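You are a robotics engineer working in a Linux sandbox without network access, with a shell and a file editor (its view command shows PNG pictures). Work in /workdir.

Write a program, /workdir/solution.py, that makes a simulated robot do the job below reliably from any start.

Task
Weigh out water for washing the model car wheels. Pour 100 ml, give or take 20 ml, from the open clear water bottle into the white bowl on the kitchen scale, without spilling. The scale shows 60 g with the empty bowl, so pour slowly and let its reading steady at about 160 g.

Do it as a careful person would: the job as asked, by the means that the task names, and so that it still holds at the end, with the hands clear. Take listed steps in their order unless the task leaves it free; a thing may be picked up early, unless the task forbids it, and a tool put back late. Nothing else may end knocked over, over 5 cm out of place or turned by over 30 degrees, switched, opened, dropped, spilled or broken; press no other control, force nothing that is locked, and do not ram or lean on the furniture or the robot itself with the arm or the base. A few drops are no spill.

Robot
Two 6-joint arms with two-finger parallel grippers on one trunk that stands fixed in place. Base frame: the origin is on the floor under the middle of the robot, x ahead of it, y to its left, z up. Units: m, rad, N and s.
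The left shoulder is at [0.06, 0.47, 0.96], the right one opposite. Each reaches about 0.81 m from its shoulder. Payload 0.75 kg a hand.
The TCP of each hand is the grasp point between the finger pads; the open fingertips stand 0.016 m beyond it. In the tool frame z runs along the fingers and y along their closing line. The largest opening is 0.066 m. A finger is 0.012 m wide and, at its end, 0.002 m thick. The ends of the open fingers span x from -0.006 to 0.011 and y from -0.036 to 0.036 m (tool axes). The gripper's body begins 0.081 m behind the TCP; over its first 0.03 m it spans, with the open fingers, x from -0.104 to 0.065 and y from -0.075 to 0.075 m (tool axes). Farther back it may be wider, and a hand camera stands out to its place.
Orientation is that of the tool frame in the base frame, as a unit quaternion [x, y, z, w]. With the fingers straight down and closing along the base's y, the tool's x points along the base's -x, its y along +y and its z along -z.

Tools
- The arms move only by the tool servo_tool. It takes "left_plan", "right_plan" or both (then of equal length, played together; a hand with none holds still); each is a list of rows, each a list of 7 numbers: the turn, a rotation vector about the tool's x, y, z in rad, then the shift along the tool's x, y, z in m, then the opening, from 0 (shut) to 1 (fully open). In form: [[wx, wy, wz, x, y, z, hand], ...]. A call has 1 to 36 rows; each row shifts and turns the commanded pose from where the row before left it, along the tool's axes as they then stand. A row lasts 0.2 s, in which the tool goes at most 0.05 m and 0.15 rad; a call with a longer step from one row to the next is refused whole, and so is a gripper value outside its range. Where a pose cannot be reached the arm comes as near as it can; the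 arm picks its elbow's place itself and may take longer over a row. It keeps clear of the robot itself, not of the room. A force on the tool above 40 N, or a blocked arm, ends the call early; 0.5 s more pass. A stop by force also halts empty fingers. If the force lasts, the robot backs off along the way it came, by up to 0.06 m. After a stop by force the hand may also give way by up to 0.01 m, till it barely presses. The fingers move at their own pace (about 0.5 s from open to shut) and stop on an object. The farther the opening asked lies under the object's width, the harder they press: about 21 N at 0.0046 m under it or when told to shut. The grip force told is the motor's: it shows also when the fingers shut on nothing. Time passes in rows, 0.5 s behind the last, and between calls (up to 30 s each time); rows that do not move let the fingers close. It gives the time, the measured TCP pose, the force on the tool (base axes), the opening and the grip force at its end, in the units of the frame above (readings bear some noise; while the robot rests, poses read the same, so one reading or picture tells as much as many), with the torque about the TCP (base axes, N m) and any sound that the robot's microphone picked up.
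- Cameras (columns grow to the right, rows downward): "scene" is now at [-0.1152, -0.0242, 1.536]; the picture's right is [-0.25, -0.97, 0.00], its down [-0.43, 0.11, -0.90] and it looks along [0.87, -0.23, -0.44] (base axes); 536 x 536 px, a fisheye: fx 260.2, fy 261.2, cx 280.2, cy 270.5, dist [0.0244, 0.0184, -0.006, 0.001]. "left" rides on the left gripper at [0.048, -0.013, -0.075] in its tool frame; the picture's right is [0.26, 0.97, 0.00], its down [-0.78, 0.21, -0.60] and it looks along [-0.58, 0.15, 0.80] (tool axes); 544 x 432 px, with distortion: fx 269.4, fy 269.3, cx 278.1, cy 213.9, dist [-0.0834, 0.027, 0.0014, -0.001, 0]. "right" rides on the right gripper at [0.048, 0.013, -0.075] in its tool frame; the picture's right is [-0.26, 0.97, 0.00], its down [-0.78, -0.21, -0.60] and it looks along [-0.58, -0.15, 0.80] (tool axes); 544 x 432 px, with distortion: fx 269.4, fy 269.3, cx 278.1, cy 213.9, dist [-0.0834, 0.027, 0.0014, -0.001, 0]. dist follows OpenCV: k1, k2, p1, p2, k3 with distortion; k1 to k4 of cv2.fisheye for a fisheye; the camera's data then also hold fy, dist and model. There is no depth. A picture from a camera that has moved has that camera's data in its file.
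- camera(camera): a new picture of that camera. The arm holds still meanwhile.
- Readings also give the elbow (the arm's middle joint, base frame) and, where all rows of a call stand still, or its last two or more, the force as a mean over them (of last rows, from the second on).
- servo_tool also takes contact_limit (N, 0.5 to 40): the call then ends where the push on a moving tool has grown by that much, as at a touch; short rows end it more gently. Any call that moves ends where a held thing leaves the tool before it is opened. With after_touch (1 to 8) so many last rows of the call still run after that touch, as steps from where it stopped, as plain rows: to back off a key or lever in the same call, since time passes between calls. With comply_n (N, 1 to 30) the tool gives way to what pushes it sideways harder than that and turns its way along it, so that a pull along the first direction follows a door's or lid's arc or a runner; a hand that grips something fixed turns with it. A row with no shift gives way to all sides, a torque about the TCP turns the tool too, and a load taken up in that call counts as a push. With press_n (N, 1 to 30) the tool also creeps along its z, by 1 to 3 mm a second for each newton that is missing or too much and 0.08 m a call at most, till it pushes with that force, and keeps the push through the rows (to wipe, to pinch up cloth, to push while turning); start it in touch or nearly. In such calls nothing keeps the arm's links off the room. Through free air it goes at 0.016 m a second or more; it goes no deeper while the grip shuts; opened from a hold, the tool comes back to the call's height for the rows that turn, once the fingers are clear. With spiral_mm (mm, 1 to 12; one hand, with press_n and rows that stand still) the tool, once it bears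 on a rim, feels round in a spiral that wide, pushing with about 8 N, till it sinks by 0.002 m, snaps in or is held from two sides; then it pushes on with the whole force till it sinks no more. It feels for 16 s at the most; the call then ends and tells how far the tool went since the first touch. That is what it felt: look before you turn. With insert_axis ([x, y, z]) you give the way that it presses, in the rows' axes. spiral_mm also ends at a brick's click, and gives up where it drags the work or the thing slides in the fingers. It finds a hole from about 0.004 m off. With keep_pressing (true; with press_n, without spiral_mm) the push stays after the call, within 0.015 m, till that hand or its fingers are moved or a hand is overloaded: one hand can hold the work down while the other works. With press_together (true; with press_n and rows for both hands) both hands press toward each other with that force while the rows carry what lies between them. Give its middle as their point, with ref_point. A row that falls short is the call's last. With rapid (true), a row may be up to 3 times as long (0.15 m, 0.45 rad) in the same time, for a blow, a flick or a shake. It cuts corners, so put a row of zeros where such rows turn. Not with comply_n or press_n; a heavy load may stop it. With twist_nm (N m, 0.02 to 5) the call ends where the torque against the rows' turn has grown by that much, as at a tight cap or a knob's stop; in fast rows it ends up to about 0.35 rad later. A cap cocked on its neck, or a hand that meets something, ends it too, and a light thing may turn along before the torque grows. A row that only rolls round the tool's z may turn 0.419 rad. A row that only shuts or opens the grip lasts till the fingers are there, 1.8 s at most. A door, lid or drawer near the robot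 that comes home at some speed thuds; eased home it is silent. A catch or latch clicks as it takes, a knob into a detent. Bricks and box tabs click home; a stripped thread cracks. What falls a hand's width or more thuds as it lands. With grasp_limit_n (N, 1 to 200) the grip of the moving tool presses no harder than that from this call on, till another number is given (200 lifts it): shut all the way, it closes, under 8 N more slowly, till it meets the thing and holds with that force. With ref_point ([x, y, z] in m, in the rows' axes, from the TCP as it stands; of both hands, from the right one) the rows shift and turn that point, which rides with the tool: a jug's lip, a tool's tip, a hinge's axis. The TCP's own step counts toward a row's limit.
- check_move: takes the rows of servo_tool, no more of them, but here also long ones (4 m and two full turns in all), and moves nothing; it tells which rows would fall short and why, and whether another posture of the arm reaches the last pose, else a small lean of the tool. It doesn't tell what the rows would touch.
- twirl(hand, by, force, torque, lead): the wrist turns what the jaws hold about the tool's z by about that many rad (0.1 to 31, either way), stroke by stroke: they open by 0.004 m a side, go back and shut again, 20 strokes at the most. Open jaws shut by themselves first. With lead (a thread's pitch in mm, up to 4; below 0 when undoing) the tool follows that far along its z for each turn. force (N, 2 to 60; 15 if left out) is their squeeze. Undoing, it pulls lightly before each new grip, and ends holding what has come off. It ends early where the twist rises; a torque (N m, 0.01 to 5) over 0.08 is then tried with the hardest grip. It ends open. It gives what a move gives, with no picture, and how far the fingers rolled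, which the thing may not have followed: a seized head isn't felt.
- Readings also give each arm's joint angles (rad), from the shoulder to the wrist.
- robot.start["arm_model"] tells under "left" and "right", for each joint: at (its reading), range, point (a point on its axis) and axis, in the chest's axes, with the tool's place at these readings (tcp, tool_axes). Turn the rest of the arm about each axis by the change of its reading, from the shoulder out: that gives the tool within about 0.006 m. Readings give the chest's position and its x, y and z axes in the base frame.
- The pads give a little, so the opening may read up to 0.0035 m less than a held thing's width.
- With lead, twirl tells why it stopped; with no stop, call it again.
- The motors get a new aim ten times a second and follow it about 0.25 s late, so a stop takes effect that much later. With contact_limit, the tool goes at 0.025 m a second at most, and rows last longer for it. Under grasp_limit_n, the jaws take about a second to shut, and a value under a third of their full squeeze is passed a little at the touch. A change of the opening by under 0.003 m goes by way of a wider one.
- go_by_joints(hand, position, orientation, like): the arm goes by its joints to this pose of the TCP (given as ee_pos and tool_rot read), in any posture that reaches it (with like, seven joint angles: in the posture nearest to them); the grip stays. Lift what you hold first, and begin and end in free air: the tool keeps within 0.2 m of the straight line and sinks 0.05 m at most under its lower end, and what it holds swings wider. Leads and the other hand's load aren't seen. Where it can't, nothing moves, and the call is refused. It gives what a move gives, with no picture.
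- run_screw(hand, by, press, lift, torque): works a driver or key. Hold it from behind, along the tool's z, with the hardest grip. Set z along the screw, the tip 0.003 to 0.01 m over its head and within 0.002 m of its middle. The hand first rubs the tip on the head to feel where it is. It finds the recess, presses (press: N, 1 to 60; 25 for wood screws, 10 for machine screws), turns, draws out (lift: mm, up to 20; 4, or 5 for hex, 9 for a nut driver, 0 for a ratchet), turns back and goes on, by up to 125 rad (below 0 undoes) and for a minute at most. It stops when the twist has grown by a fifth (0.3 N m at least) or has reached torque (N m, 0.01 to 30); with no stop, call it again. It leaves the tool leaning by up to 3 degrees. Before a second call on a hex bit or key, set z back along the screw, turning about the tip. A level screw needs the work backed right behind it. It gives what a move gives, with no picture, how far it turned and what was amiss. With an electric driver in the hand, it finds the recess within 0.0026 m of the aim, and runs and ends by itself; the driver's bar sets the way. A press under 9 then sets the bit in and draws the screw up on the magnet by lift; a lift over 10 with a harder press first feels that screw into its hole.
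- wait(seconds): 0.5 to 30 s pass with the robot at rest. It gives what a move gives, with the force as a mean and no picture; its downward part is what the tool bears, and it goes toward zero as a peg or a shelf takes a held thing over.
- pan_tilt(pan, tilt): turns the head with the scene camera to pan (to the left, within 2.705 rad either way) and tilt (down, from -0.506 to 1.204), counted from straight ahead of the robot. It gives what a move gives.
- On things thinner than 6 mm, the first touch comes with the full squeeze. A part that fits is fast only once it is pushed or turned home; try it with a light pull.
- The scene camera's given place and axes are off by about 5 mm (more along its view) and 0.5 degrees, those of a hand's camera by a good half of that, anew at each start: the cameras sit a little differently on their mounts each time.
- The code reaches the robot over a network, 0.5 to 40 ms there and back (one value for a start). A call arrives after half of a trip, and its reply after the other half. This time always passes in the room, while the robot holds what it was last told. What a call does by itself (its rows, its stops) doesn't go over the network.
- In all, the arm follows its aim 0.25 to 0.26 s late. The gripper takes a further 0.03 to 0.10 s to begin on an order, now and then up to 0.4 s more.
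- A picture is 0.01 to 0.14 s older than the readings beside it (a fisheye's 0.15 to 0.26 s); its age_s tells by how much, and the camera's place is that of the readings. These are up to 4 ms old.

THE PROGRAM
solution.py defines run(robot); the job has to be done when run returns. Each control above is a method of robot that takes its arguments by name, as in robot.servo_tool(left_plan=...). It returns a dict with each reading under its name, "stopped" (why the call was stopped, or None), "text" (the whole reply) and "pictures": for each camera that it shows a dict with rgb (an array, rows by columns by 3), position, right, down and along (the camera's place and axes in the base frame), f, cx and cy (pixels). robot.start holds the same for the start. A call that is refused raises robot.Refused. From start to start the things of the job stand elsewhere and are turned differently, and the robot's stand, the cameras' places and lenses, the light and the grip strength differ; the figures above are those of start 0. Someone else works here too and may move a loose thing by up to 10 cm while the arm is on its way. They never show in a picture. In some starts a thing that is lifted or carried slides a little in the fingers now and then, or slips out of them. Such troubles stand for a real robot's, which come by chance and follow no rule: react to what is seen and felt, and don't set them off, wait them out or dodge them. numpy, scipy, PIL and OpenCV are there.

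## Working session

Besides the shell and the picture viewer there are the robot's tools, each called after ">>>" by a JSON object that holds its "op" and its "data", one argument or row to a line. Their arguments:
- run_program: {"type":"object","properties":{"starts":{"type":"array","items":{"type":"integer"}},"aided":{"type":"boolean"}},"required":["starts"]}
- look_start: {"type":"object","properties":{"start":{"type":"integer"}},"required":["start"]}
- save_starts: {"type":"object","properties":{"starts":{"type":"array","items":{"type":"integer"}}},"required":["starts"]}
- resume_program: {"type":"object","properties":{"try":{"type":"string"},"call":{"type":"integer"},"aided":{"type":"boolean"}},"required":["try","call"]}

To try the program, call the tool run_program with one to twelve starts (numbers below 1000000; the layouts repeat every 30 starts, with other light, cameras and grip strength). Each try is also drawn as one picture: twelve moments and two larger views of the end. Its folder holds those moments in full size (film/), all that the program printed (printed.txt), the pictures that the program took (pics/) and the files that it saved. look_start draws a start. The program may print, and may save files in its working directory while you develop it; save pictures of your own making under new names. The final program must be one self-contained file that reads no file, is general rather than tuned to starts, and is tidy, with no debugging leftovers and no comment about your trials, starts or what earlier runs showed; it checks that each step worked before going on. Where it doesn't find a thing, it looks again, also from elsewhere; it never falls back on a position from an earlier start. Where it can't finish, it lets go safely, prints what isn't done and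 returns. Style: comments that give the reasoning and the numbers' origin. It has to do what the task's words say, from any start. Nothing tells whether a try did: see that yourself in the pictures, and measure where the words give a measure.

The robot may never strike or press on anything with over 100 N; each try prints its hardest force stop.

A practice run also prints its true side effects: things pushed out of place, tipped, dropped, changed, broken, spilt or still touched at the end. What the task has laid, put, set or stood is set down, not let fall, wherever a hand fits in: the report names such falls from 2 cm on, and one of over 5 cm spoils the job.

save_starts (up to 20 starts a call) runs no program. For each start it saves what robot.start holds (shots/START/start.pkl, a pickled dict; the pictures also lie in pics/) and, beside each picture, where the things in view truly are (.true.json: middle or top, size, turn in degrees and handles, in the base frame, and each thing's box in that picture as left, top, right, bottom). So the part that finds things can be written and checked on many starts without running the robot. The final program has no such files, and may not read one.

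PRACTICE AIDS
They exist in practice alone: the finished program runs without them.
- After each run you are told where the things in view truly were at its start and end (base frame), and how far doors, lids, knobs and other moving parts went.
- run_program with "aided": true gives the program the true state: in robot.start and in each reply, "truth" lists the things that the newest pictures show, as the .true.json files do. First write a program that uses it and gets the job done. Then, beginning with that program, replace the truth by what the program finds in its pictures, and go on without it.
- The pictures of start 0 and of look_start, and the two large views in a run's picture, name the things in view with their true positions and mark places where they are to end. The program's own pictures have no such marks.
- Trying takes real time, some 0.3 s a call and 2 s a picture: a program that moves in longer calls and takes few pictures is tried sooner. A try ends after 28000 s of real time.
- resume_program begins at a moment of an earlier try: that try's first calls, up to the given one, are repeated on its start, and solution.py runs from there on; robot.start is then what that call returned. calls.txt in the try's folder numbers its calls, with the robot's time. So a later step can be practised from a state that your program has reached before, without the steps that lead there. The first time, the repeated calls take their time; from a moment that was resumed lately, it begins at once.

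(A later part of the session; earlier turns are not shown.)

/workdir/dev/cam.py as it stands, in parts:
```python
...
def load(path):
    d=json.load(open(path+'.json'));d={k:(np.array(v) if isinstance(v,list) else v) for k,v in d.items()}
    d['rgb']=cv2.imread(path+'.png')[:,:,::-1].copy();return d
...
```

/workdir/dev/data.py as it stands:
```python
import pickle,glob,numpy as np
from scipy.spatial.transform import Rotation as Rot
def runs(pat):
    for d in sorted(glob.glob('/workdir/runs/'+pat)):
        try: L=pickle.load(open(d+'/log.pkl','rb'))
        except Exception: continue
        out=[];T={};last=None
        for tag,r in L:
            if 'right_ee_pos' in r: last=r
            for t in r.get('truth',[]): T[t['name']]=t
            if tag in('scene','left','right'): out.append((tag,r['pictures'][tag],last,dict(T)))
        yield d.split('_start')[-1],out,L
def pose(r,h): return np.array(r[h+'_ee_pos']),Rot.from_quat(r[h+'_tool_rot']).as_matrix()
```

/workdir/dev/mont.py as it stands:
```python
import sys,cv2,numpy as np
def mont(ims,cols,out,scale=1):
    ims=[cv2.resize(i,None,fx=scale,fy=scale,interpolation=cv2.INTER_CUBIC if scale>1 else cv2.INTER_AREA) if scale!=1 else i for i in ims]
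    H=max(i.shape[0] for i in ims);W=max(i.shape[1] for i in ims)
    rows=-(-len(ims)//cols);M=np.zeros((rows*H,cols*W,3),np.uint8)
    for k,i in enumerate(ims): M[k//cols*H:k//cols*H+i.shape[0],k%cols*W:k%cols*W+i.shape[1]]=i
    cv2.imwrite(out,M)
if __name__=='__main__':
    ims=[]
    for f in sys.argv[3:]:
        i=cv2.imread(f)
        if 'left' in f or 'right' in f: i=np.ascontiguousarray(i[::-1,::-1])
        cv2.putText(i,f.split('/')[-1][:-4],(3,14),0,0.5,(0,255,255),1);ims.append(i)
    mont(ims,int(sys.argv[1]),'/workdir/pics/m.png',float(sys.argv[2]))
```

View /workdir/pics/m.png

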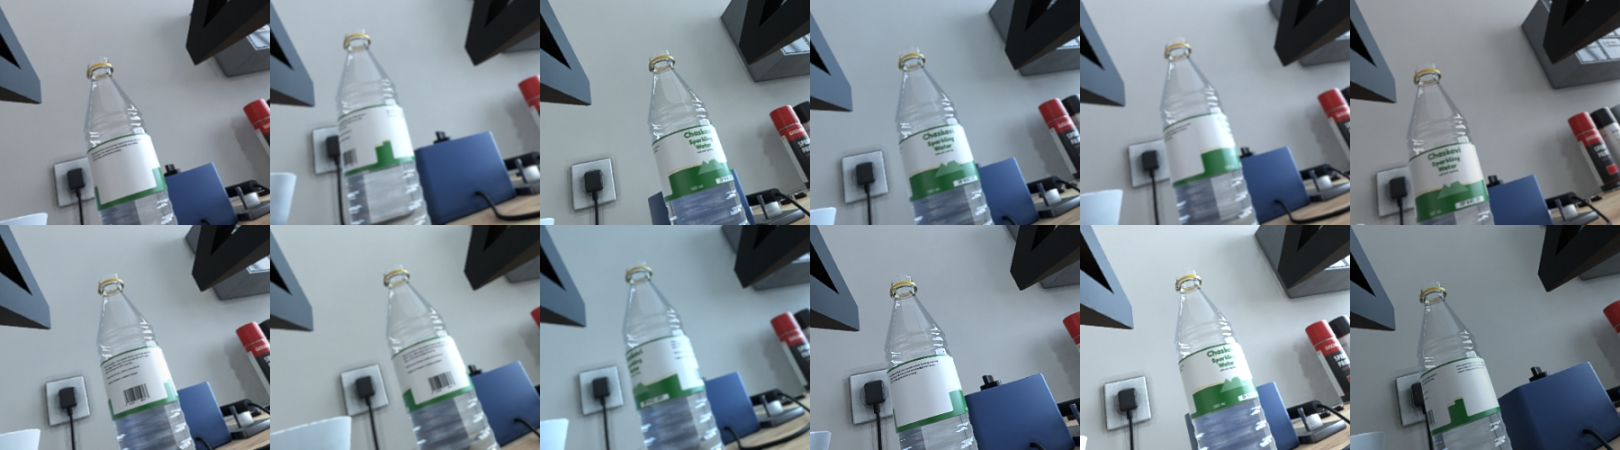

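View /workdir/pics/m2.png

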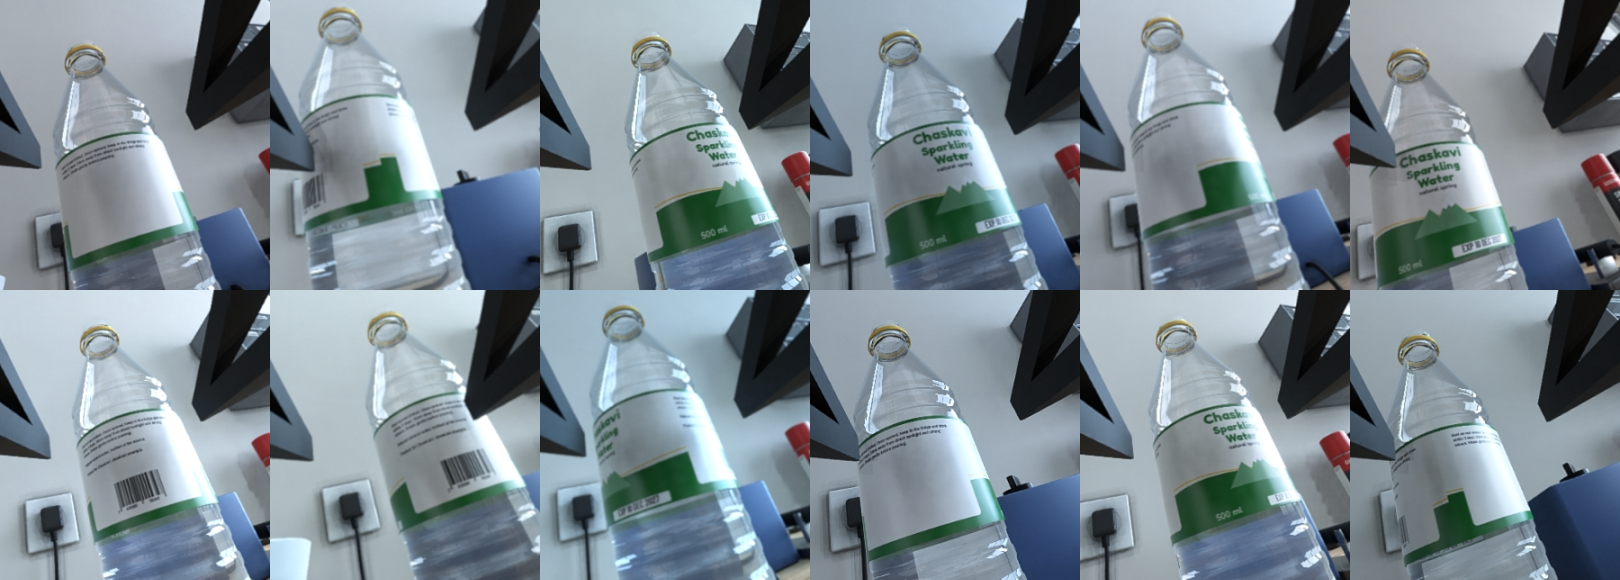

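View /workdir/pics/m3.png

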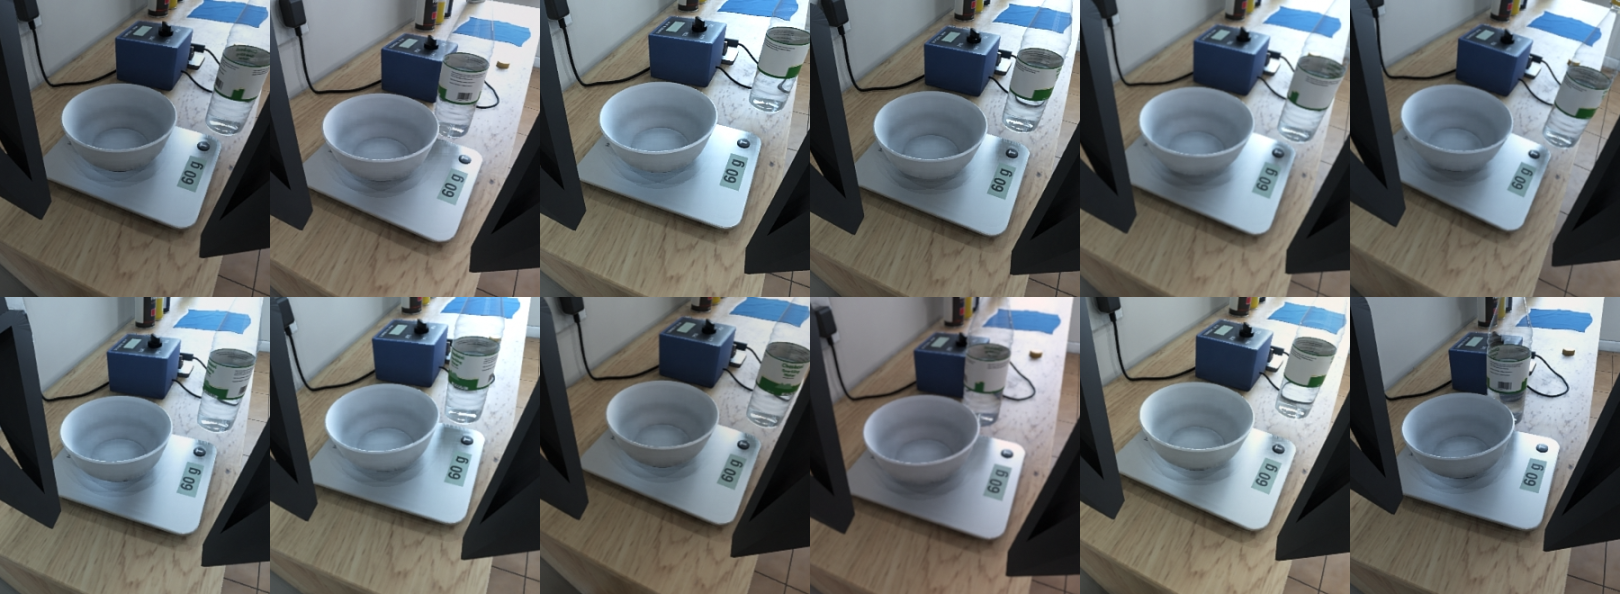

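```bash
cd /workdir/dev; cat > vis.py <<'E'
import cv2
import numpy as np
from scipy.spatial.transform import Rotation

UP = np.array([0.0, 0.0, 1.0])
TABLE_Z = 0.800
BODY_R, BOTTLE_H = 0.032, 0.213
LABEL_LOW, LABEL_HIGH = 0.0585, 0.1115
RING_R, RING_H = 0.016, 0.1975
GRIP_H = 0.100
RIM_R, RIM_Z = 0.069, 0.879

def unit(v):
    return v / np.linalg.norm(v, axis=-1, keepdims=True)

def turn(rotvec):
    return Rotation.from_rotvec(rotvec).as_matrix()

class View:
    def __init__(self, picture):
        self.picture = picture
        self.eye = np.array(picture["position"], float)
        axes = np.column_stack([picture["right"], picture["down"], picture["along"]])
        self.axes = Rotation.from_matrix(axes).as_matrix()
        self.f = picture["f"]
        log = np.log(picture["rgb"].astype(np.float32) + 12)
        tint = log - log.mean(2, keepdims=True)
        grey = (np.ptp(tint, axis=2) < 0.25) & (log.mean(2) > np.median(log))
        self.log = log - np.median(tint[grey], axis=0) if grey.any() else log
        red, green, blue = np.moveaxis(self.log, 2, 0)
        self.maps = {
            "colour": self.log,
            "green": np.clip(green - np.maximum(red, blue), 0, 0.4),
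            "yellow": np.clip(np.minimum(red, green) - blue, 0, 0.8),
        }
        self.blurred = {}

    def project(self, points):
        p, k = self.picture, self.picture["dist"]
        x, y, z = np.moveaxis((points - self.eye) @ self.axes, -1, 0)
        if p["model"] == "fisheye":
            r = np.hypot(x, y) + 1e-9
            t = np.arctan2(r, z)
            s = t * np.polyval([k[3], k[2], k[1], k[0], 1], t * t) / r
            u, v = x * s, y * s
        else:
            z = np.maximum(z, 1e-3)
            x, y = x / z, y / z
            r2 = x * x + y * y
            s = np.polyval([k[4], k[1], k[0], 1], r2)
            u = x * s + 2 * k[2] * x * y + k[3] * (r2 + 2 * x * x)
            v = y * s + 2 * k[3] * x * y + k[2] * (r2 + 2 * y * y)
        return np.stack([p["f"] * u + p["cx"], p["fy"] * v + p["cy"]], -1)

    def sample(self, name, pixels, blur=0.0):
        if (name, blur) not in self.blurred:
            image = self.maps[name]
            self.blurred[name, blur] = cv2.GaussianBlur(image, (0, 0), blur) if blur else image
        where = np.clip(pixels, -10, 1e4).astype(np.float32)
        return cv2.remap(self.blurred[name, blur], where, None, cv2.INTER_LINEAR, borderMode=cv2.BORDER_CONSTANT, borderValue=(np.nan,) * 4)

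    def step(self, name, points, outward, reach):
        """inside minus outside"""
        at = self.project(points)
        across = reach * unit(self.project(points + 1e-3 * outward) - at + 1e-9)
        blur = reach / 2
        return np.nan_to_num(self.sample(name, at - across, blur) - self.sample(name, at + across, blur))

def climb(score, centre, spread, rounds=8, count=250):
    rng = np.random.default_rng(0)
    best, cov = np.array(centre, float), np.diag(np.square(spread))
    for _ in range(rounds):
        tries = rng.multivariate_normal(centre, cov, count)
        tries[0] = best
        scores = score(tries)
        elite = tries[np.argsort(-scores)[: count // 10]]
        best, centre, cov = elite[0], elite.mean(0), 0.8 * np.cov(elite.T) + 0.2 * cov
    return best, scores.max()

def grid(*ranges):
    return np.stack(np.meshgrid(*ranges, indexing="ij"), -1).reshape(-1, len(ranges))

def in_batches(score, tries):
    return np.concatenate([score(tries[i:i + 2000]) for i in range(0, len(tries), 2000)])

def bottle_cues(view, middle, axis, reach):
    middle, axis = middle[:, None], axis[:, None]
    to_eye = view.eye - middle
    to_eye = to_eye - axis * (to_eye * axis).sum(-1, keepdims=True)
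    distance = np.linalg.norm(to_eye, axis=-1, keepdims=True)
    front = to_eye / distance
    side = np.cross(axis, front)
    graze = np.arccos(np.minimum(BODY_R / distance, 0.9))
    def radial(angle):
        return np.cos(angle) * front + np.sin(angle) * side
    def at(height, radius, angle):
        return middle + (height - GRIP_H) * axis + radius * radial(angle)
    arc = graze * np.linspace(-0.8, 0.8, 17)[:, None]
    top = view.step("green", at(LABEL_HIGH, BODY_R, arc), axis, reach)
    low = view.step("green", at(LABEL_LOW, BODY_R, arc), -axis, reach)
    heights = np.tile(np.linspace(LABEL_LOW + 0.002, LABEL_HIGH - 0.001, 14), 2)[:, None]
    flanks = graze * np.repeat([-1, 1], 14)[:, None]
    edge = np.linalg.norm(view.step("colour", at(heights, BODY_R, flanks), radial(flanks), reach), axis=-1)
    arc = np.linspace(-1.7, 1.7, 13)[:, None]
    ring = view.sample("yellow", view.project(at(RING_H, RING_R, arc)), reach / 2)
    halo = view.sample("yellow", view.project(at(RING_H + 0.004, RING_R + 0.008, arc)), reach / 2)
    soft = lambda v, s: (v / (np.abs(v) + s)).mean(1)
    return np.stack([soft(top, 0.1), soft(low, 0.15), soft(edge, 0.3), soft(np.nan_to_num(ring - halo), 0.3)], -1)

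def fit_bottle(view, middle, frame, slack, lean_slack=0.06):
    """frame: columns (two directions across the expected axis, then the axis)."""
    def axis_of(x):
        return unit(np.column_stack([x[:, 3:], np.ones(len(x))]) @ frame.T)
    def scorer(reach):
        return lambda x: bottle_cues(view, x[:, :3], axis_of(x), reach).sum(1)
    pixel = np.linalg.norm(middle - view.eye) / view.f
    steps = np.arange(-slack, slack + 1e-6, 0.005)
    tries = grid(steps, steps, steps, [0], [0]) + [*middle, 0, 0]
    x = tries[np.argmax(in_batches(scorer(0.004 / pixel), tries))]
    for reach, spread in ((0.003 / pixel, 1.0), (3.0, 0.35), (1.5, 0.12)):
        x, _ = climb(scorer(reach), x, spread * np.array([0.006] * 3 + [lean_slack] * 2))
    axis = axis_of(x[None])
    return x[:3], axis[0], bottle_cues(view, x[None, :3], axis, 1.5)[0]
E
cat > t1.py <<'E'
from vis import *
from data import *
from mont import mont
import time,sys
np.set_printoptions(precision=1,suppress=True,linewidth=200)
def draw(v,m,a,sc=2):
    im=cv2.resize(v.picture['rgb'][:,:,::-1],None,fx=sc,fy=sc,interpolation=cv2.INTER_CUBIC)
    e=v.eye-m;e-=a*(e@a);d=np.linalg.norm(e);f=e/d;s=np.cross(a,f);g=np.arccos(BODY_R/d)
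    pts=[m+(h-GRIP_H)*a+r*(np.cos(t)*f+np.sin(t)*s) for h,r,G in((LABEL_LOW,BODY_R,g),(LABEL_HIGH,BODY_R,g),(RING_H,RING_R,1.7)) for t in np.linspace(-G,G,13)]
    pts+=[m+(h-GRIP_H)*a+BODY_R*(np.cos(t)*f+np.sin(t)*s) for h in np.linspace(LABEL_LOW,LABEL_HIGH,8) for t in(-g,g)]
    for u in v.project(np.array(pts)): cv2.circle(im,tuple(int(round(c)) for c in (u+0.5)*sc-0.5),1,(0,0,255),-1)
    return im
if __name__=='__main__':
  ims=[]
  for n,P,L in runs('007_*'):
    for k,(tag,p,r,T) in enumerate([p for p in P if p[0]=='right']):
        v=View(p);B=np.array(T['water bottle']['centre']);B[2]=0.9;t0=time.time()
        m,a,c=fit_bottle(v,B,np.eye(3),0.035)
        t,R=pose(r,'right')
        print(n,k,'err',R.T@(m-B)*1000,'in tool',R.T@(m-t)*1000,'lean',np.degrees(R.T@a)[1:],(c*100).round(),round(time.time()-t0,2))
        if k==2: ims.append(draw(v,m,a)[::-1,::-1][220:,260:860].copy())
  mont(ims[:6],3,'../pics/m.png',0.85)
E
python3 t1.py
```

```text
120 0 err [-1.1  6.5 12.9] in tool [  6.2   2.7 192.1] lean [ 0.6 -0.6] [28. 55. 52. 39.] 0.14
120 1 err [-3.7  4.6 13.1] in tool [ -2.6   6.2 122.4] lean [ 1.4 -2.1] [35. 51. 50. 42.] 0.13
120 2 err [-3.9  5.6 11.6] in tool [ 0.5  4.6 69.9] lean [ 0.9 -0.9] [39. 49. 37. 45.] 0.14
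120 3 err [-4.3  5.3 11.4] in tool [ 0.1  5.5 67.1] lean [ 1. -1.] [41. 48. 34. 46.] 0.14
121 0 err [-27.7  16.5  -6.7] in tool [-22.1  13.4 172.6] lean [-1.7 -4.1] [21. 45. 47. 34.] 0.14
121 1 err [-24.3  14.   -6.3] in tool [-25.6  14.7 102. ] lean [-0.8 -5.3] [26. 46. 40. 41.] 0.14
121 2 err [-20.9  12.7  -7. ] in tool [-16.1  12.4  52. ] lean [-0.7 -4.4] [22. 42. 38. 42.] 0.14
121 3 err [-21.9  14.   -6. ] in tool [-17.9  13.5  51.2] lean [-1.5 -5. ] [32. 45. 27. 42.] 0.14
122 0 err [  0.2 -20.8   6.1] in tool [  6.1 -23.8 185.5] lean [-0.6 -0.3] [29. 48. 48. 37.] 0.13
122 1 err [ -1.5 -19.3   6.4] in tool [  3.2 -19.7 115.7] lean [ 0.2 -1.5] [40. 50. 40. 43.] 0.14
122 2 err [ -1.6 -17.6   4.5] in tool [  2.7 -16.7  64. ] lean [ 0.5 -0.7] [35. 44. 40. 47.] 0.14
122 3 err [ -2.2 -17.2   4.3] in tool [  1.6 -14.4  61.4] lean [ 0.4 -0.7] [35. 43. 40. 45.] 0.14
123 0 err [-5.6 -0.8  5.2] in tool [ -0.5  -1.9 183.7] lean [ 0.6 -2.5] [27. 45. 52. 37.] 0.12
123 1 err [-5.6 -1.3  3.9] in tool [ -0.9  -1.5 112.8] lean [ 0.6 -2.6] [34. 47. 50. 43.] 0.12
123 2 err [-5.1 -0.6  1.8] in tool [ 0.3 -0.8 59.6] lean [ 0.8 -2.1] [30. 44. 48. 45.] 0.13
123 3 err [-5.2  0.   1.6] in tool [-0.9 -0.2 58. ] lean [ 1.1 -2. ] [31. 41. 48. 46.] 0.13
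124 0 err [-19.    1.7   1.5] in tool [-12.5   1.8 181.5] lean [-0.2 -3.6] [25. 51. 43. 35.] 0.13
124 1 err [-16.8   1.7   0.6] in tool [-12.4  -1.1 109. ] lean [ 0.3 -4.6] [30. 47. 36. 40.] 0.15
124 2 err [-15.2   2.7  -1.7] in tool [-11.6   3.1  56.8] lean [ 0.3 -3.2] [30. 47. 28. 42.] 0.16
124 3 err [-15.4   2.7  -1.4] in tool [-13.6   3.5  57.7] lean [ 0.3 -3.4] [30. 48. 28. 42.] 0.16
125 0 err [ 2.3 30.2 11.5] in tool [  7.8  29.8 191.1] lean [ 0.4 -1.5] [33. 47. 48. 38.] 0.16
125 1 err [ 0.4 25.7  9.9] in tool [  6.2  25.3 119.3] lean [ 1.  -1.2] [38. 47. 43. 43.] 0.16
125 2 err [ 0.4 23.2  7.9] in tool [ 3.  25.  66.8] lean [ 1.8 -0.7] [32. 44. 35. 47.] 0.16
125 3 err [-0.4 22.9  7.9] in tool [ 3.8 25.3 64.1] lean [ 1.8 -0.5] [32. 43. 35. 47.] 0.16
126 0 err [-6.2 -9.5 11.5] in tool [ -2.1 -12.5 191.2] lean [ 0.3 -1. ] [26. 51. 48. 36.] 0.16
126 1 err [ -7.5 -11.3  12.7] in tool [ -6.3 -11.3 122.5] lean [ 1.2 -2.7] [34. 49. 44. 44.] 0.17
126 2 err [ -7.4 -10.2  11.2] in tool [-4.6 -9.3 69.6] lean [ 0.9 -1.9] [41. 46. 23. 48.] 0.17
126 3 err [-7.4 -9.  10.7] in tool [-4.7 -4.6 67.5] lean [ 1.  -1.6] [35. 46. 32. 46.] 0.17
127 0 err [ -9.5 -36.2   2.9] in tool [ -3.3 -36.5 182.2] lean [ 2.4 -2.3] [23. 53. 51. 32.] 0.17
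127 1 err [ -8.8 -31.    1.3] in tool [ -4.6 -31.9 110.1] lean [ 2.8 -2.4] [29. 48. 44. 38.] 0.17
127 2 err [ -8.2 -27.   -0.7] in tool [ -4.1 -26.6  58.5] lean [ 2.1 -1.5] [26. 41. 33. 44.] 0.18
127 3 err [ -8.  -26.7  -0.4] in tool [ -4.4 -24.1  57.7] lean [ 2.4 -1.7] [25. 41. 32. 42.] 0.19
128 0 err [-18.4  -1.7  -1.5] in tool [-12.9  -2.2 178. ] lean [ 0.9 -3.3] [20. 37. 56. 32.] 0.18
128 1 err [-15.9  -1.3  -2.4] in tool [-10.5  -2.8 106.8] lean [ 1.6 -3. ] [27. 30. 48. 38.] 0.18
128 2 err [-15.4  -0.8  -2.8] in tool [-12.6   0.8  56.1] lean [ 0.9 -3.6] [26. 36. 34. 40.] 0.18
128 3 err [-15.1  -0.7  -2.6] in tool [-12.1   2.2  54.8] lean [ 1.  -3.4] [26. 35. 36. 41.] 0.17
129 0 err [-5.6  9.5  6.7] in tool [  1.5   8.9 184.9] lean [ 0.  -2.4] [41. 59. 47. 44.] 0.16
129 1 err [-5.2  8.7  4.7] in tool [ -3.    8.6 113.3] lean [ 0.5 -2.8] [49. 53. 39. 48.] 0.15
129 2 err [-5.   7.8  2.3] in tool [ 0.   8.2 62.1] lean [ 0.2 -1.6] [48. 51. 36. 52.] 0.15
129 3 err [-4.6  8.1  2.4] in tool [-0.4 10.  60.7] lean [ 0.3 -1.6] [44. 49. 35. 51.] 0.14
130 0 err [ -8.6 -12.2   5.6] in tool [ -4.2 -12.8 185.3] lean [ 1.  -2.1] [32. 45. 40. 36.] 0.14
130 1 err [ -8.3 -11.2   4.8] in tool [ -3.8 -12.1 114.1] lean [ 1.6 -2.3] [38. 47. 37. 43.] 0.15
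130 2 err [ -8.1 -10.    3. ] in tool [-3.6 -9.2 61.3] lean [ 1.8 -1.4] [32. 41. 37. 46.] 0.17
130 3 err [-8.4 -9.8  2.8] in tool [-5.  -7.8 59.3] lean [ 2.  -1.5] [30. 41. 35. 48.] 0.18
131 0 err [-3.9 18.8 11.6] in tool [  1.5  18.3 190.2] lean [ 3.  -1.1] [31. 52. 55. 44.] 0.18
131 1 err [-5.3 15.2 11.8] in tool [ -2.   13.9 120.9] lean [ 3.7 -2.2] [40. 53. 47. 45.] 0.18
131 2 err [-5.  13.6  9.8] in tool [-0.5 12.5 68.6] lean [ 3.8 -1. ] [37. 50. 43. 50.] 0.19
131 3 err [-5.4 13.5 10.7] in tool [-2.2 15.6 69.1] lean [ 4.1 -1.5] [35. 49. 46. 51.] 0.19
```

View /workdir/pics/m.png

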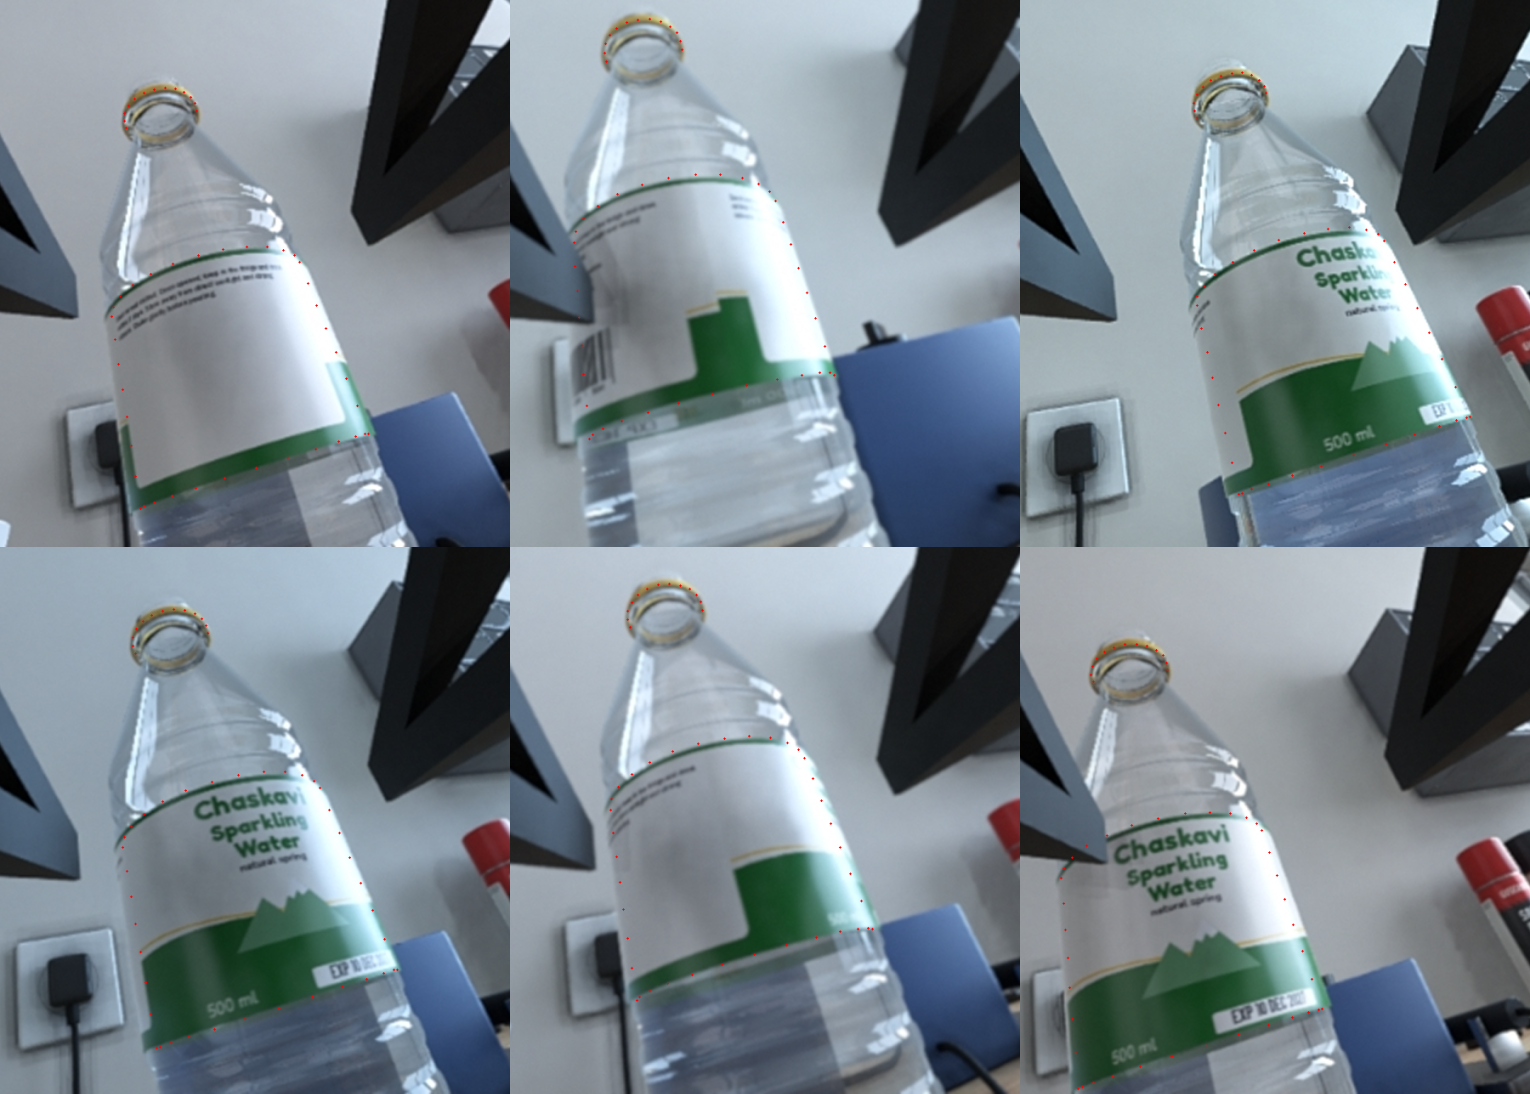

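```bash
cd /workdir/dev; cat > t2.py <<'E'
import vis
from vis import *
from data import *
from scipy.optimize import minimize
S=[]
for n,P,L in runs('007_*'):
    for k,(tag,p,r,T) in enumerate([p for p in P if p[0]=='right']):
        if k==3: continue
        v=View(p);B=np.array(T['water bottle']['centre']);B[2]=0.9
        m,a,c=fit_bottle(v,B,np.eye(3),0.04);S.append((v,m,a,k))
res=[]
for v,m,a,k in S:
    def one(x):
        out=[]
        for y in x:
            vis.LABEL_LOW=0.0585+y[5];vis.RING_H=0.1975+y[6];vis.RING_R=0.016+y[7]
            out.append(bottle_cues(v,y[None,:3],unit(np.array([[y[3],y[4],1]])),reach).sum())
        return np.array(out)
    x=np.r_[m,a[:2],0,0,0]
    for reach,s in((3.0,1),(1.5,0.4)):
        x,sc=climb(one,x,s*np.array([.003,.003,.002,.02,.02,.002,.004,.001]),rounds=10,count=200)
    res.append([k,*(x[5:]*1000),sc])
res=np.array(res)
for k in range(3): print(k,np.median(res[res[:,0]==k],0),res[res[:,0]==k].std(0))
E
time python3 t2.py
cat > t3.py <<'E'
# fingertip outline in the tool frame, from the start pictures
from vis import *
from data import *
import pickle
from mont import mont
ims=[]
for sgn in (1,-1):
  acc=[]
  for i in range(30):
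    s=pickle.load(open(f'../shots/{i}/start.pkl','rb'));v=View(s['pictures']['right']);t,R=pose(s,'right')
    v.axes=R.T@v.axes;v.eye=R.T@(v.eye-t)
    zs=np.arange(-0.03,0.03,0.0001);xs=np.arange(-0.025,0.025,0.0001)
    X=np.stack([xs[:,None]+0*zs,sgn*0.033+0*xs[:,None]*zs,zs+0*xs[:,None]],-1)
    acc.append(v.sample('colour',v.project(X)))
    if sgn==1 and i<4: print(v.eye,v.axes[:,2])
  a=np.nanmedian(acc,0);a=(a-np.nanmin(a))/(np.nanmax(a)-np.nanmin(a));im=(np.nan_to_num(a)*255).astype(np.uint8)[:,:,::-1].copy()
  for z in np.arange(-0.03,0.03,0.01): cv2.line(im,(int(round((z+0.03)/0.0001)),0),(int(round((z+0.03)/0.0001)),500),(0,0,255 if abs(z)<1e-6 else 120))
  for x in np.arange(-0.02,0.025,0.01): cv2.line(im,(0,int(round((x+0.025)/0.0001))),(600,int(round((x+0.025)/0.0001))),(0,0,255 if abs(x)<1e-6 else 120))
  ims.append(im)
mont(ims,2,'../pics/m.png')
E
python3 t3.py 2>/dev/null
```

```text
0 [ 0.          1.55607306  2.22763108 -3.21619485  1.75628674] [0.         0.77852777 1.18616436 1.03662202 0.16185437]
1 [ 1.          2.69258063  1.24822283 -2.0271222   1.84223658] [0.         0.56020984 1.44925055 1.05064643 0.1545215 ]
2 [ 2.          3.60972692 -1.11998395 -1.13410997  1.80742306] [0.         0.59326541 1.59158559 1.1069885  0.15761425]
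[ 0.04827133  0.01319981 -0.07451506] [-0.57787317 -0.15243734  0.80176397]
[ 0.04812123  0.01220351 -0.07432275] [-0.5757816  -0.15347614  0.8030695 ]
[ 0.04764698  0.01255302 -0.07439212] [-0.57493089 -0.15465555  0.80345263]
[ 0.04844876  0.01235124 -0.07468611] [-0.57616143 -0.15299157  0.80288952]
real	1m35.892s
user	1m33.822s
sys	0m1.139s
```

View /workdir/pics/m.png

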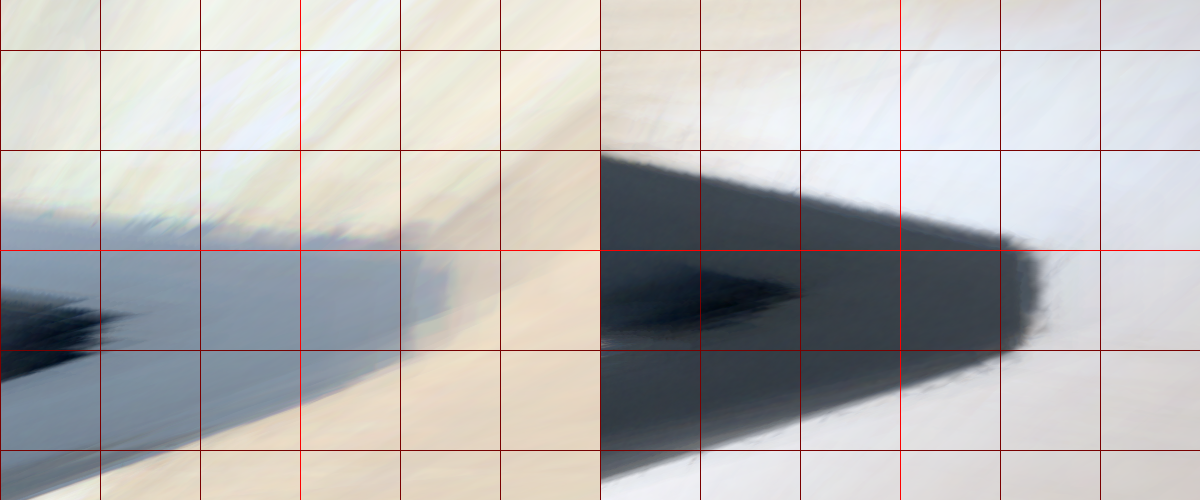

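```bash
cd /workdir/dev; sed -i 's/LABEL_LOW, LABEL_HIGH = 0.0585, 0.1115/LABEL_LOW, LABEL_HIGH = 0.0618, 0.1115/; s/RING_R, RING_H = 0.016, 0.1975/RING_R, RING_H = 0.0152, 0.197/' vis.py
cat > t3.py <<'E'
from vis import *
from data import *
import pickle
from mont import mont
np.set_printoptions(precision=2,suppress=True,linewidth=200)
def outline(sh,w=0.034):
    x1,x2,zt,s1,s2,o=sh
    t=np.linspace(0.002,0.024,10);u=np.linspace(0.15,0.85,6)
    P=[];N=[]
    for sg in(1,-1):
        P+=[[x1+(x2-x1)*a,sg*w,zt] for a in u];N+=[[0,0,1]]*6
        P+=[[x1-s1*a,sg*w,zt-a] for a in t];N+=[[-1,0,0]]*10
        P+=[[x2+s2*a,sg*(w+o*a),zt-a] for a in t];N+=[[1,0,0]]*10
    return np.array(P),np.array(N,float)
def edge(v,P,N,reach):
    # image normal from the tangent
    return np.linalg.norm(v.step('colour',P,N,reach),axis=-1)
V=[]
for n,P,L in runs('007_*'):
    tag,p,r,T=[p for p in P if p[0]=='right'][0];V.append((p,r))
    V.append((L[0][1]['pictures']['right'],L[0][1]))
res=[];ims=[]
for p,r in V:
    v=View(p);t,R=pose(r,'right');v.axes=R.T@v.axes;v.eye=R.T@(v.eye-t);e0=v.eye.copy();v.eye=np.array([0.048,0.013,-0.075])
    def score(X):
        PP=[];
        for x in X:
            P,N=outline([-0.002-x[3]/2,0.009+x[3]/2,0.016,x[4],x[5],x[6]]);PP.append(P-x[:3])
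        PP=np.array(PP)
        at=v.project(PP);tan=np.gradient(at,axis=1)
        for a,b in((0,6),(6,16),(16,26),(26,32),(32,42),(42,52)): tan[:,a:b]=(at[:,b-1]-at[:,a])[:,None]
        nn=unit(tan[...,::-1]*[1,-1])*reach
        e=np.linalg.norm(v.sample('colour',at+nn,reach/2)-v.sample('colour',at-nn,reach/2),axis=-1)
        return (e/(e+0.6)).mean(1)
    x=np.array([0,0,0,0,0.2,0.35,0.0])
    for reach,s in((6,1),(3,0.5),(1.2,0.25)):
        x,sc=climb(score,x,s*np.array([.003,.003,.003,.001,.08,.1,.15]),rounds=10)
    res.append(np.r_[x[:4]*1000,x[4:],sc]);print(res[-1],(e0-v.eye)*1000)
    im=cv2.resize((255*(p['rgb'][:,:,::-1]/255.)**0.6).astype(np.uint8),None,fx=2,fy=2)
    for u in v.project(outline([-0.002-x[3]/2,0.009+x[3]/2,0.016,*x[4:]])[0]-x[:3]): cv2.circle(im,tuple(int(round(c)) for c in (u+0.5)*2-0.5),1,(0,0,255),-1)
    ims.append(im[220:520,200:900])
print(np.median(res,0),np.mean(res,0),np.std(res,0))
mont(ims[:4],2,'../pics/m.png')
E
python3 t3.py
```

```text
[ 2.6  -2.19 -4.74 -0.2   0.15  0.06  0.89  0.65] [ 0.56 -0.05  0.78]
[ 2.54 -2.16 -4.67  0.1   0.14  0.06  0.85  0.64] [0.26 0.06 0.5 ]
[-0.51 -0.09 -0.68  0.1   0.14  0.27  0.18  0.6 ] [ 0.32 -0.98  0.42]
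[-0.59 -0.01 -0.49 -0.62  0.17  0.08  0.87  0.65] [-0.03 -0.55  0.41]
[-0.31  2.42 -1.5  -0.07  0.17  0.15  0.59  0.59] [ 0.47  0.25 -0.47]
[-0.33  2.29 -1.57 -0.49  0.18  0.13  0.72  0.62] [ 0.81 -0.04  0.36]
[-2.25 -1.05 -0.68 -0.01  0.16  0.12  0.69  0.6 ] [0.19 0.   0.21]
[-2.32 -1.   -0.45 -0.44  0.17  0.11  0.76  0.68] [0.5  0.15 0.51]
[-0.35  0.03 -1.59 -0.37  0.19  0.11  0.71  0.59] [ 0.3  -0.37  0.77]
[-0.19 -0.06 -1.6  -0.59  0.17  0.13  0.65  0.67] [ 0.07 -0.5   0.08]
[-0.52 -2.52  4.57  0.1   0.11  0.29  0.13  0.53] [ 0.4  -0.4  -0.18]
[ 1.26  0.73 -2.34 -0.29  0.16  0.19  0.45  0.69] [ 0.62 -0.2   0.39]
[ 3.8  -3.59  4.04  7.63 -0.06  0.45 -0.28  0.47] [0.3  0.04 0.74]
[ 2.24  1.3  -6.32 -0.42  0.18  0.16  0.6   0.7 ] [0.07 0.   0.78]
[-0.55 -0.27 -0.55 -0.7   0.18  0.18  0.5   0.61] [0.21 0.55 0.17]
[-0.68 -0.25  0.03 -0.51  0.18  0.09  0.83  0.66] [0.67 0.2  0.38]
[ 1.15  0.66 -1.25 -0.59  0.19  0.12  0.66  0.58] [ 0.52 -0.7   0.64]
[ 1.13  0.72 -1.23 -0.73  0.17  0.18  0.52  0.66] [-0.08 -0.65  0.51]
[-1.33  2.07 -0.11 -0.38  0.18  0.21  0.41  0.65] [ 0.32 -0.52  0.85]
[-1.23  2.09  0.29 -0.03  0.17  0.18  0.5   0.7 ] [-0.18 -0.1   0.18]
[-1.1  -0.29  4.39  0.7   0.13  0.22  0.31  0.51] [ 0.1  -0.33  0.06]
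[ 0.75  2.7  -3.68 -0.87  0.19  0.1   0.76  0.68] [ 0.65 -0.5   0.39]
[ 2.63 -0.94 -5.9   0.9   0.1   0.27  0.2   0.6 ] [0.78 0.3  0.61]
[ 2.34 -0.55 -5.89  0.14  0.14  0.19  0.47  0.7 ] [0.57 0.4  0.58]
[-0.32 -0.07 -1.24 -0.33  0.17  0.15  0.6   0.65] [ 0.34  0.   -1.33  0.1   0.15  0.17  0.54  0.63] [1.63 1.61 2.9  1.63 0.05 0.09 0.27 0.06]
```

View /workdir/pics/m.png

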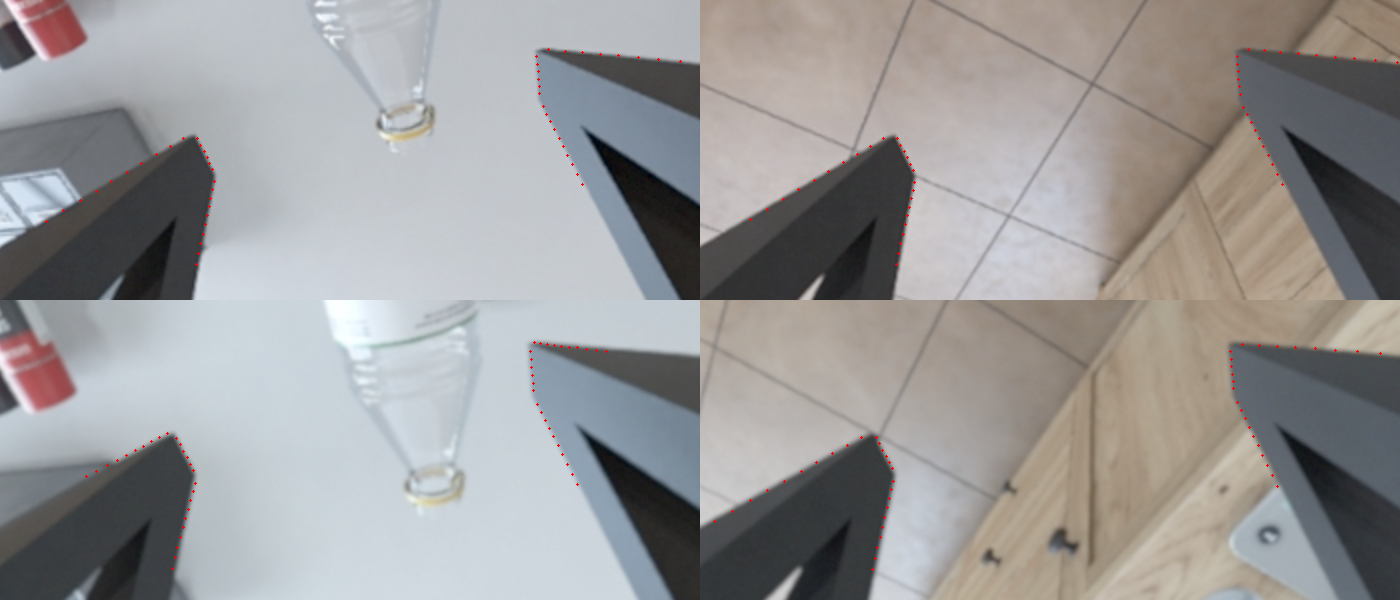

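```bash
cd /workdir/dev; python3 - <<'E'
s=open('vis.py').read()
a=s.index("    def step(");b=s.index("def climb")
s=s[:a]+'''    def step(self, name, points, along, reach):
        """right minus left of the edge's run"""
        at = self.project(points)
        run = unit(self.project(points + 1e-3 * along) - at + 1e-9)
        right = reach * run[..., ::-1] * [-1, 1]
        return np.nan_to_num(self.sample(name, at + right, reach / 2) - self.sample(name, at - right, reach / 2))

'''+s[b:]
s=s.replace('at(LABEL_HIGH, BODY_R, arc), axis, reach','at(LABEL_HIGH, BODY_R, arc), radial(arc + np.pi / 2), reach')
s=s.replace('at(LABEL_LOW, BODY_R, arc), -axis, reach','at(LABEL_LOW, BODY_R, arc), radial(arc - np.pi / 2), reach')
s=s.replace('at(heights, BODY_R, flanks), radial(flanks), reach','at(heights, BODY_R, flanks), axis, reach')
open('vis.py','w').write(s)
E
cat > t3.py <<'E'
from vis import *
from data import *
import pickle
np.set_printoptions(precision=3,suppress=True,linewidth=200)
def outline(wd,s1,o1,s2,o2,w=0.034):
    P=[];T=[]
    for sg in(1,-1):
        A=np.array([0.0035-wd/2,sg*w,0.016]);B=np.array([0.0035+wd/2,sg*w,0.016])
        for a,b in((A,B),(A,A+0.025*np.array([-s1,sg*o1,-1])),(B,B+0.02*np.array([s2,sg*o2,-1]))):
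            P+=[a+(b-a)*t for t in np.linspace(0.1,0.9,8)];T+=[unit(b-a)]*8
    return np.array(P),np.array(T)
res=[]
for i in range(30):
    r=pickle.load(open(f'../shots/{i}/start.pkl','rb'));p=r['pictures']['right']
    v=View(p);t,R=pose(r,'right');v.axes=R.T@v.axes;v.eye=np.array([0.048,0.013,-0.075])
    def score(X):
        O=[outline(*x[3:]) for x in X];PP=np.array([o[0] for o in O])-X[:,None,:3];TT=np.array([o[1] for o in O])
        e=np.linalg.norm(v.step('colour',PP,TT,reach),axis=-1)
        return (e/(e+0.6)).mean(1)
    x=np.array([0,0,0,0.0106,0.17,0.0,0.13,0.68])
    for reach,s in((6,1),(3,0.5),(1.2,0.3)):
        x,sc=climb(score,x,s*np.array([.003,.003,.003,.0003,.04,.05,.05,.1]),rounds=10)
    res.append(np.r_[x[:4]*1000,x[4:],sc])
print(np.median(res,0),np.mean(res,0),np.std(res,0),sep='\n')
E
time python3 t3.py; python3 t1.py | awk '{print}' | sed -n '1,12p;29,32p'
```

```text
[ 0.355 -0.08  -1.019 10.859  0.303  0.077  0.072  0.849  0.698]
[ 0.559  0.06  -1.289 10.868  0.307  0.079  0.081  0.833  0.69 ]
[2.021 1.723 2.782 0.38  0.051 0.026 0.045 0.159 0.034]
120 0 err [2.4 6.5 2.7] in tool [  9.8   2.6 181.9] lean [0.7 0.9] [33. 57. 59. 39.] 0.17
120 1 err [0.7 5.9 4.3] in tool [  1.8   7.6 113.5] lean [ 1.2 -0.5] [40. 50. 60. 44.] 0.16
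120 2 err [0.3 6.1 5. ] in tool [ 4.7  5.1 63.3] lean [0.9 0.2] [43. 48. 54. 46.] 0.17
120 3 err [-0.1  5.6  4.9] in tool [ 4.3  5.7 60.7] lean [1.  0.1] [44. 48. 53. 47.] 0.17
121 0 err [-22.5  17.2 -17.1] in tool [-17.   14.2 162.1] lean [-2.2 -2.3] [25. 46. 60. 34.] 0.16
121 1 err [-18.8  14.9 -14.1] in tool [-20.1  15.6  94.2] lean [-1.4 -4.2] [32. 46. 50. 41.] 0.17
121 2 err [-28.6  24.9  29.4] in tool [-23.8  24.7  88.4] lean [-0.  -9.8] [ 0. 56. 48.  3.] 0.16
121 3 err [-16.4  13.3 -12.1] in tool [-12.4  12.9  45.1] lean [-1. -4.] [36. 44. 46. 42.] 0.16
122 0 err [  3.5 -19.3  -3.2] in tool [  9.4 -22.2 176.2] lean [-0.7  0.3] [37. 49. 55. 39.] 0.16
122 1 err [  2.2 -17.2  -1.3] in tool [  7.  -17.5 108. ] lean [-0.5 -0.4] [44. 52. 54. 44.] 0.16
122 2 err [  2.  -15.6  -0.7] in tool [  6.3 -14.7  58.8] lean [-0.  -0.3] [47. 47. 53. 48.] 0.17
122 3 err [  1.4 -15.4  -0.8] in tool [  5.2 -12.6  56.3] lean [ 0.1 -0.2] [48. 44. 54. 47.] 0.17
127 0 err [ -5.7 -34.2  -6.9] in tool [  0.5 -34.5 172.4] lean [ 2.1 -1.1] [26. 53. 59. 33.] 0.16
127 1 err [ -4.7 -28.6  -5.9] in tool [ -0.5 -29.5 103. ] lean [ 2.3 -1.4] [32. 47. 56. 40.] 0.16
127 2 err [ -6.3 -27.   21.3] in tool [ -2.2 -26.6  80.4] lean [ 2.5 -0.4] [ 0. 50. 45.  4.] 0.17
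127 3 err [ -3.7 -24.4  -5.7] in tool [ -0.1 -21.9  52.5] lean [ 1.8 -1. ] [36. 41. 50. 43.] 0.17
real	0m43.052s
user	0m42.734s
sys	0m0.076s
```

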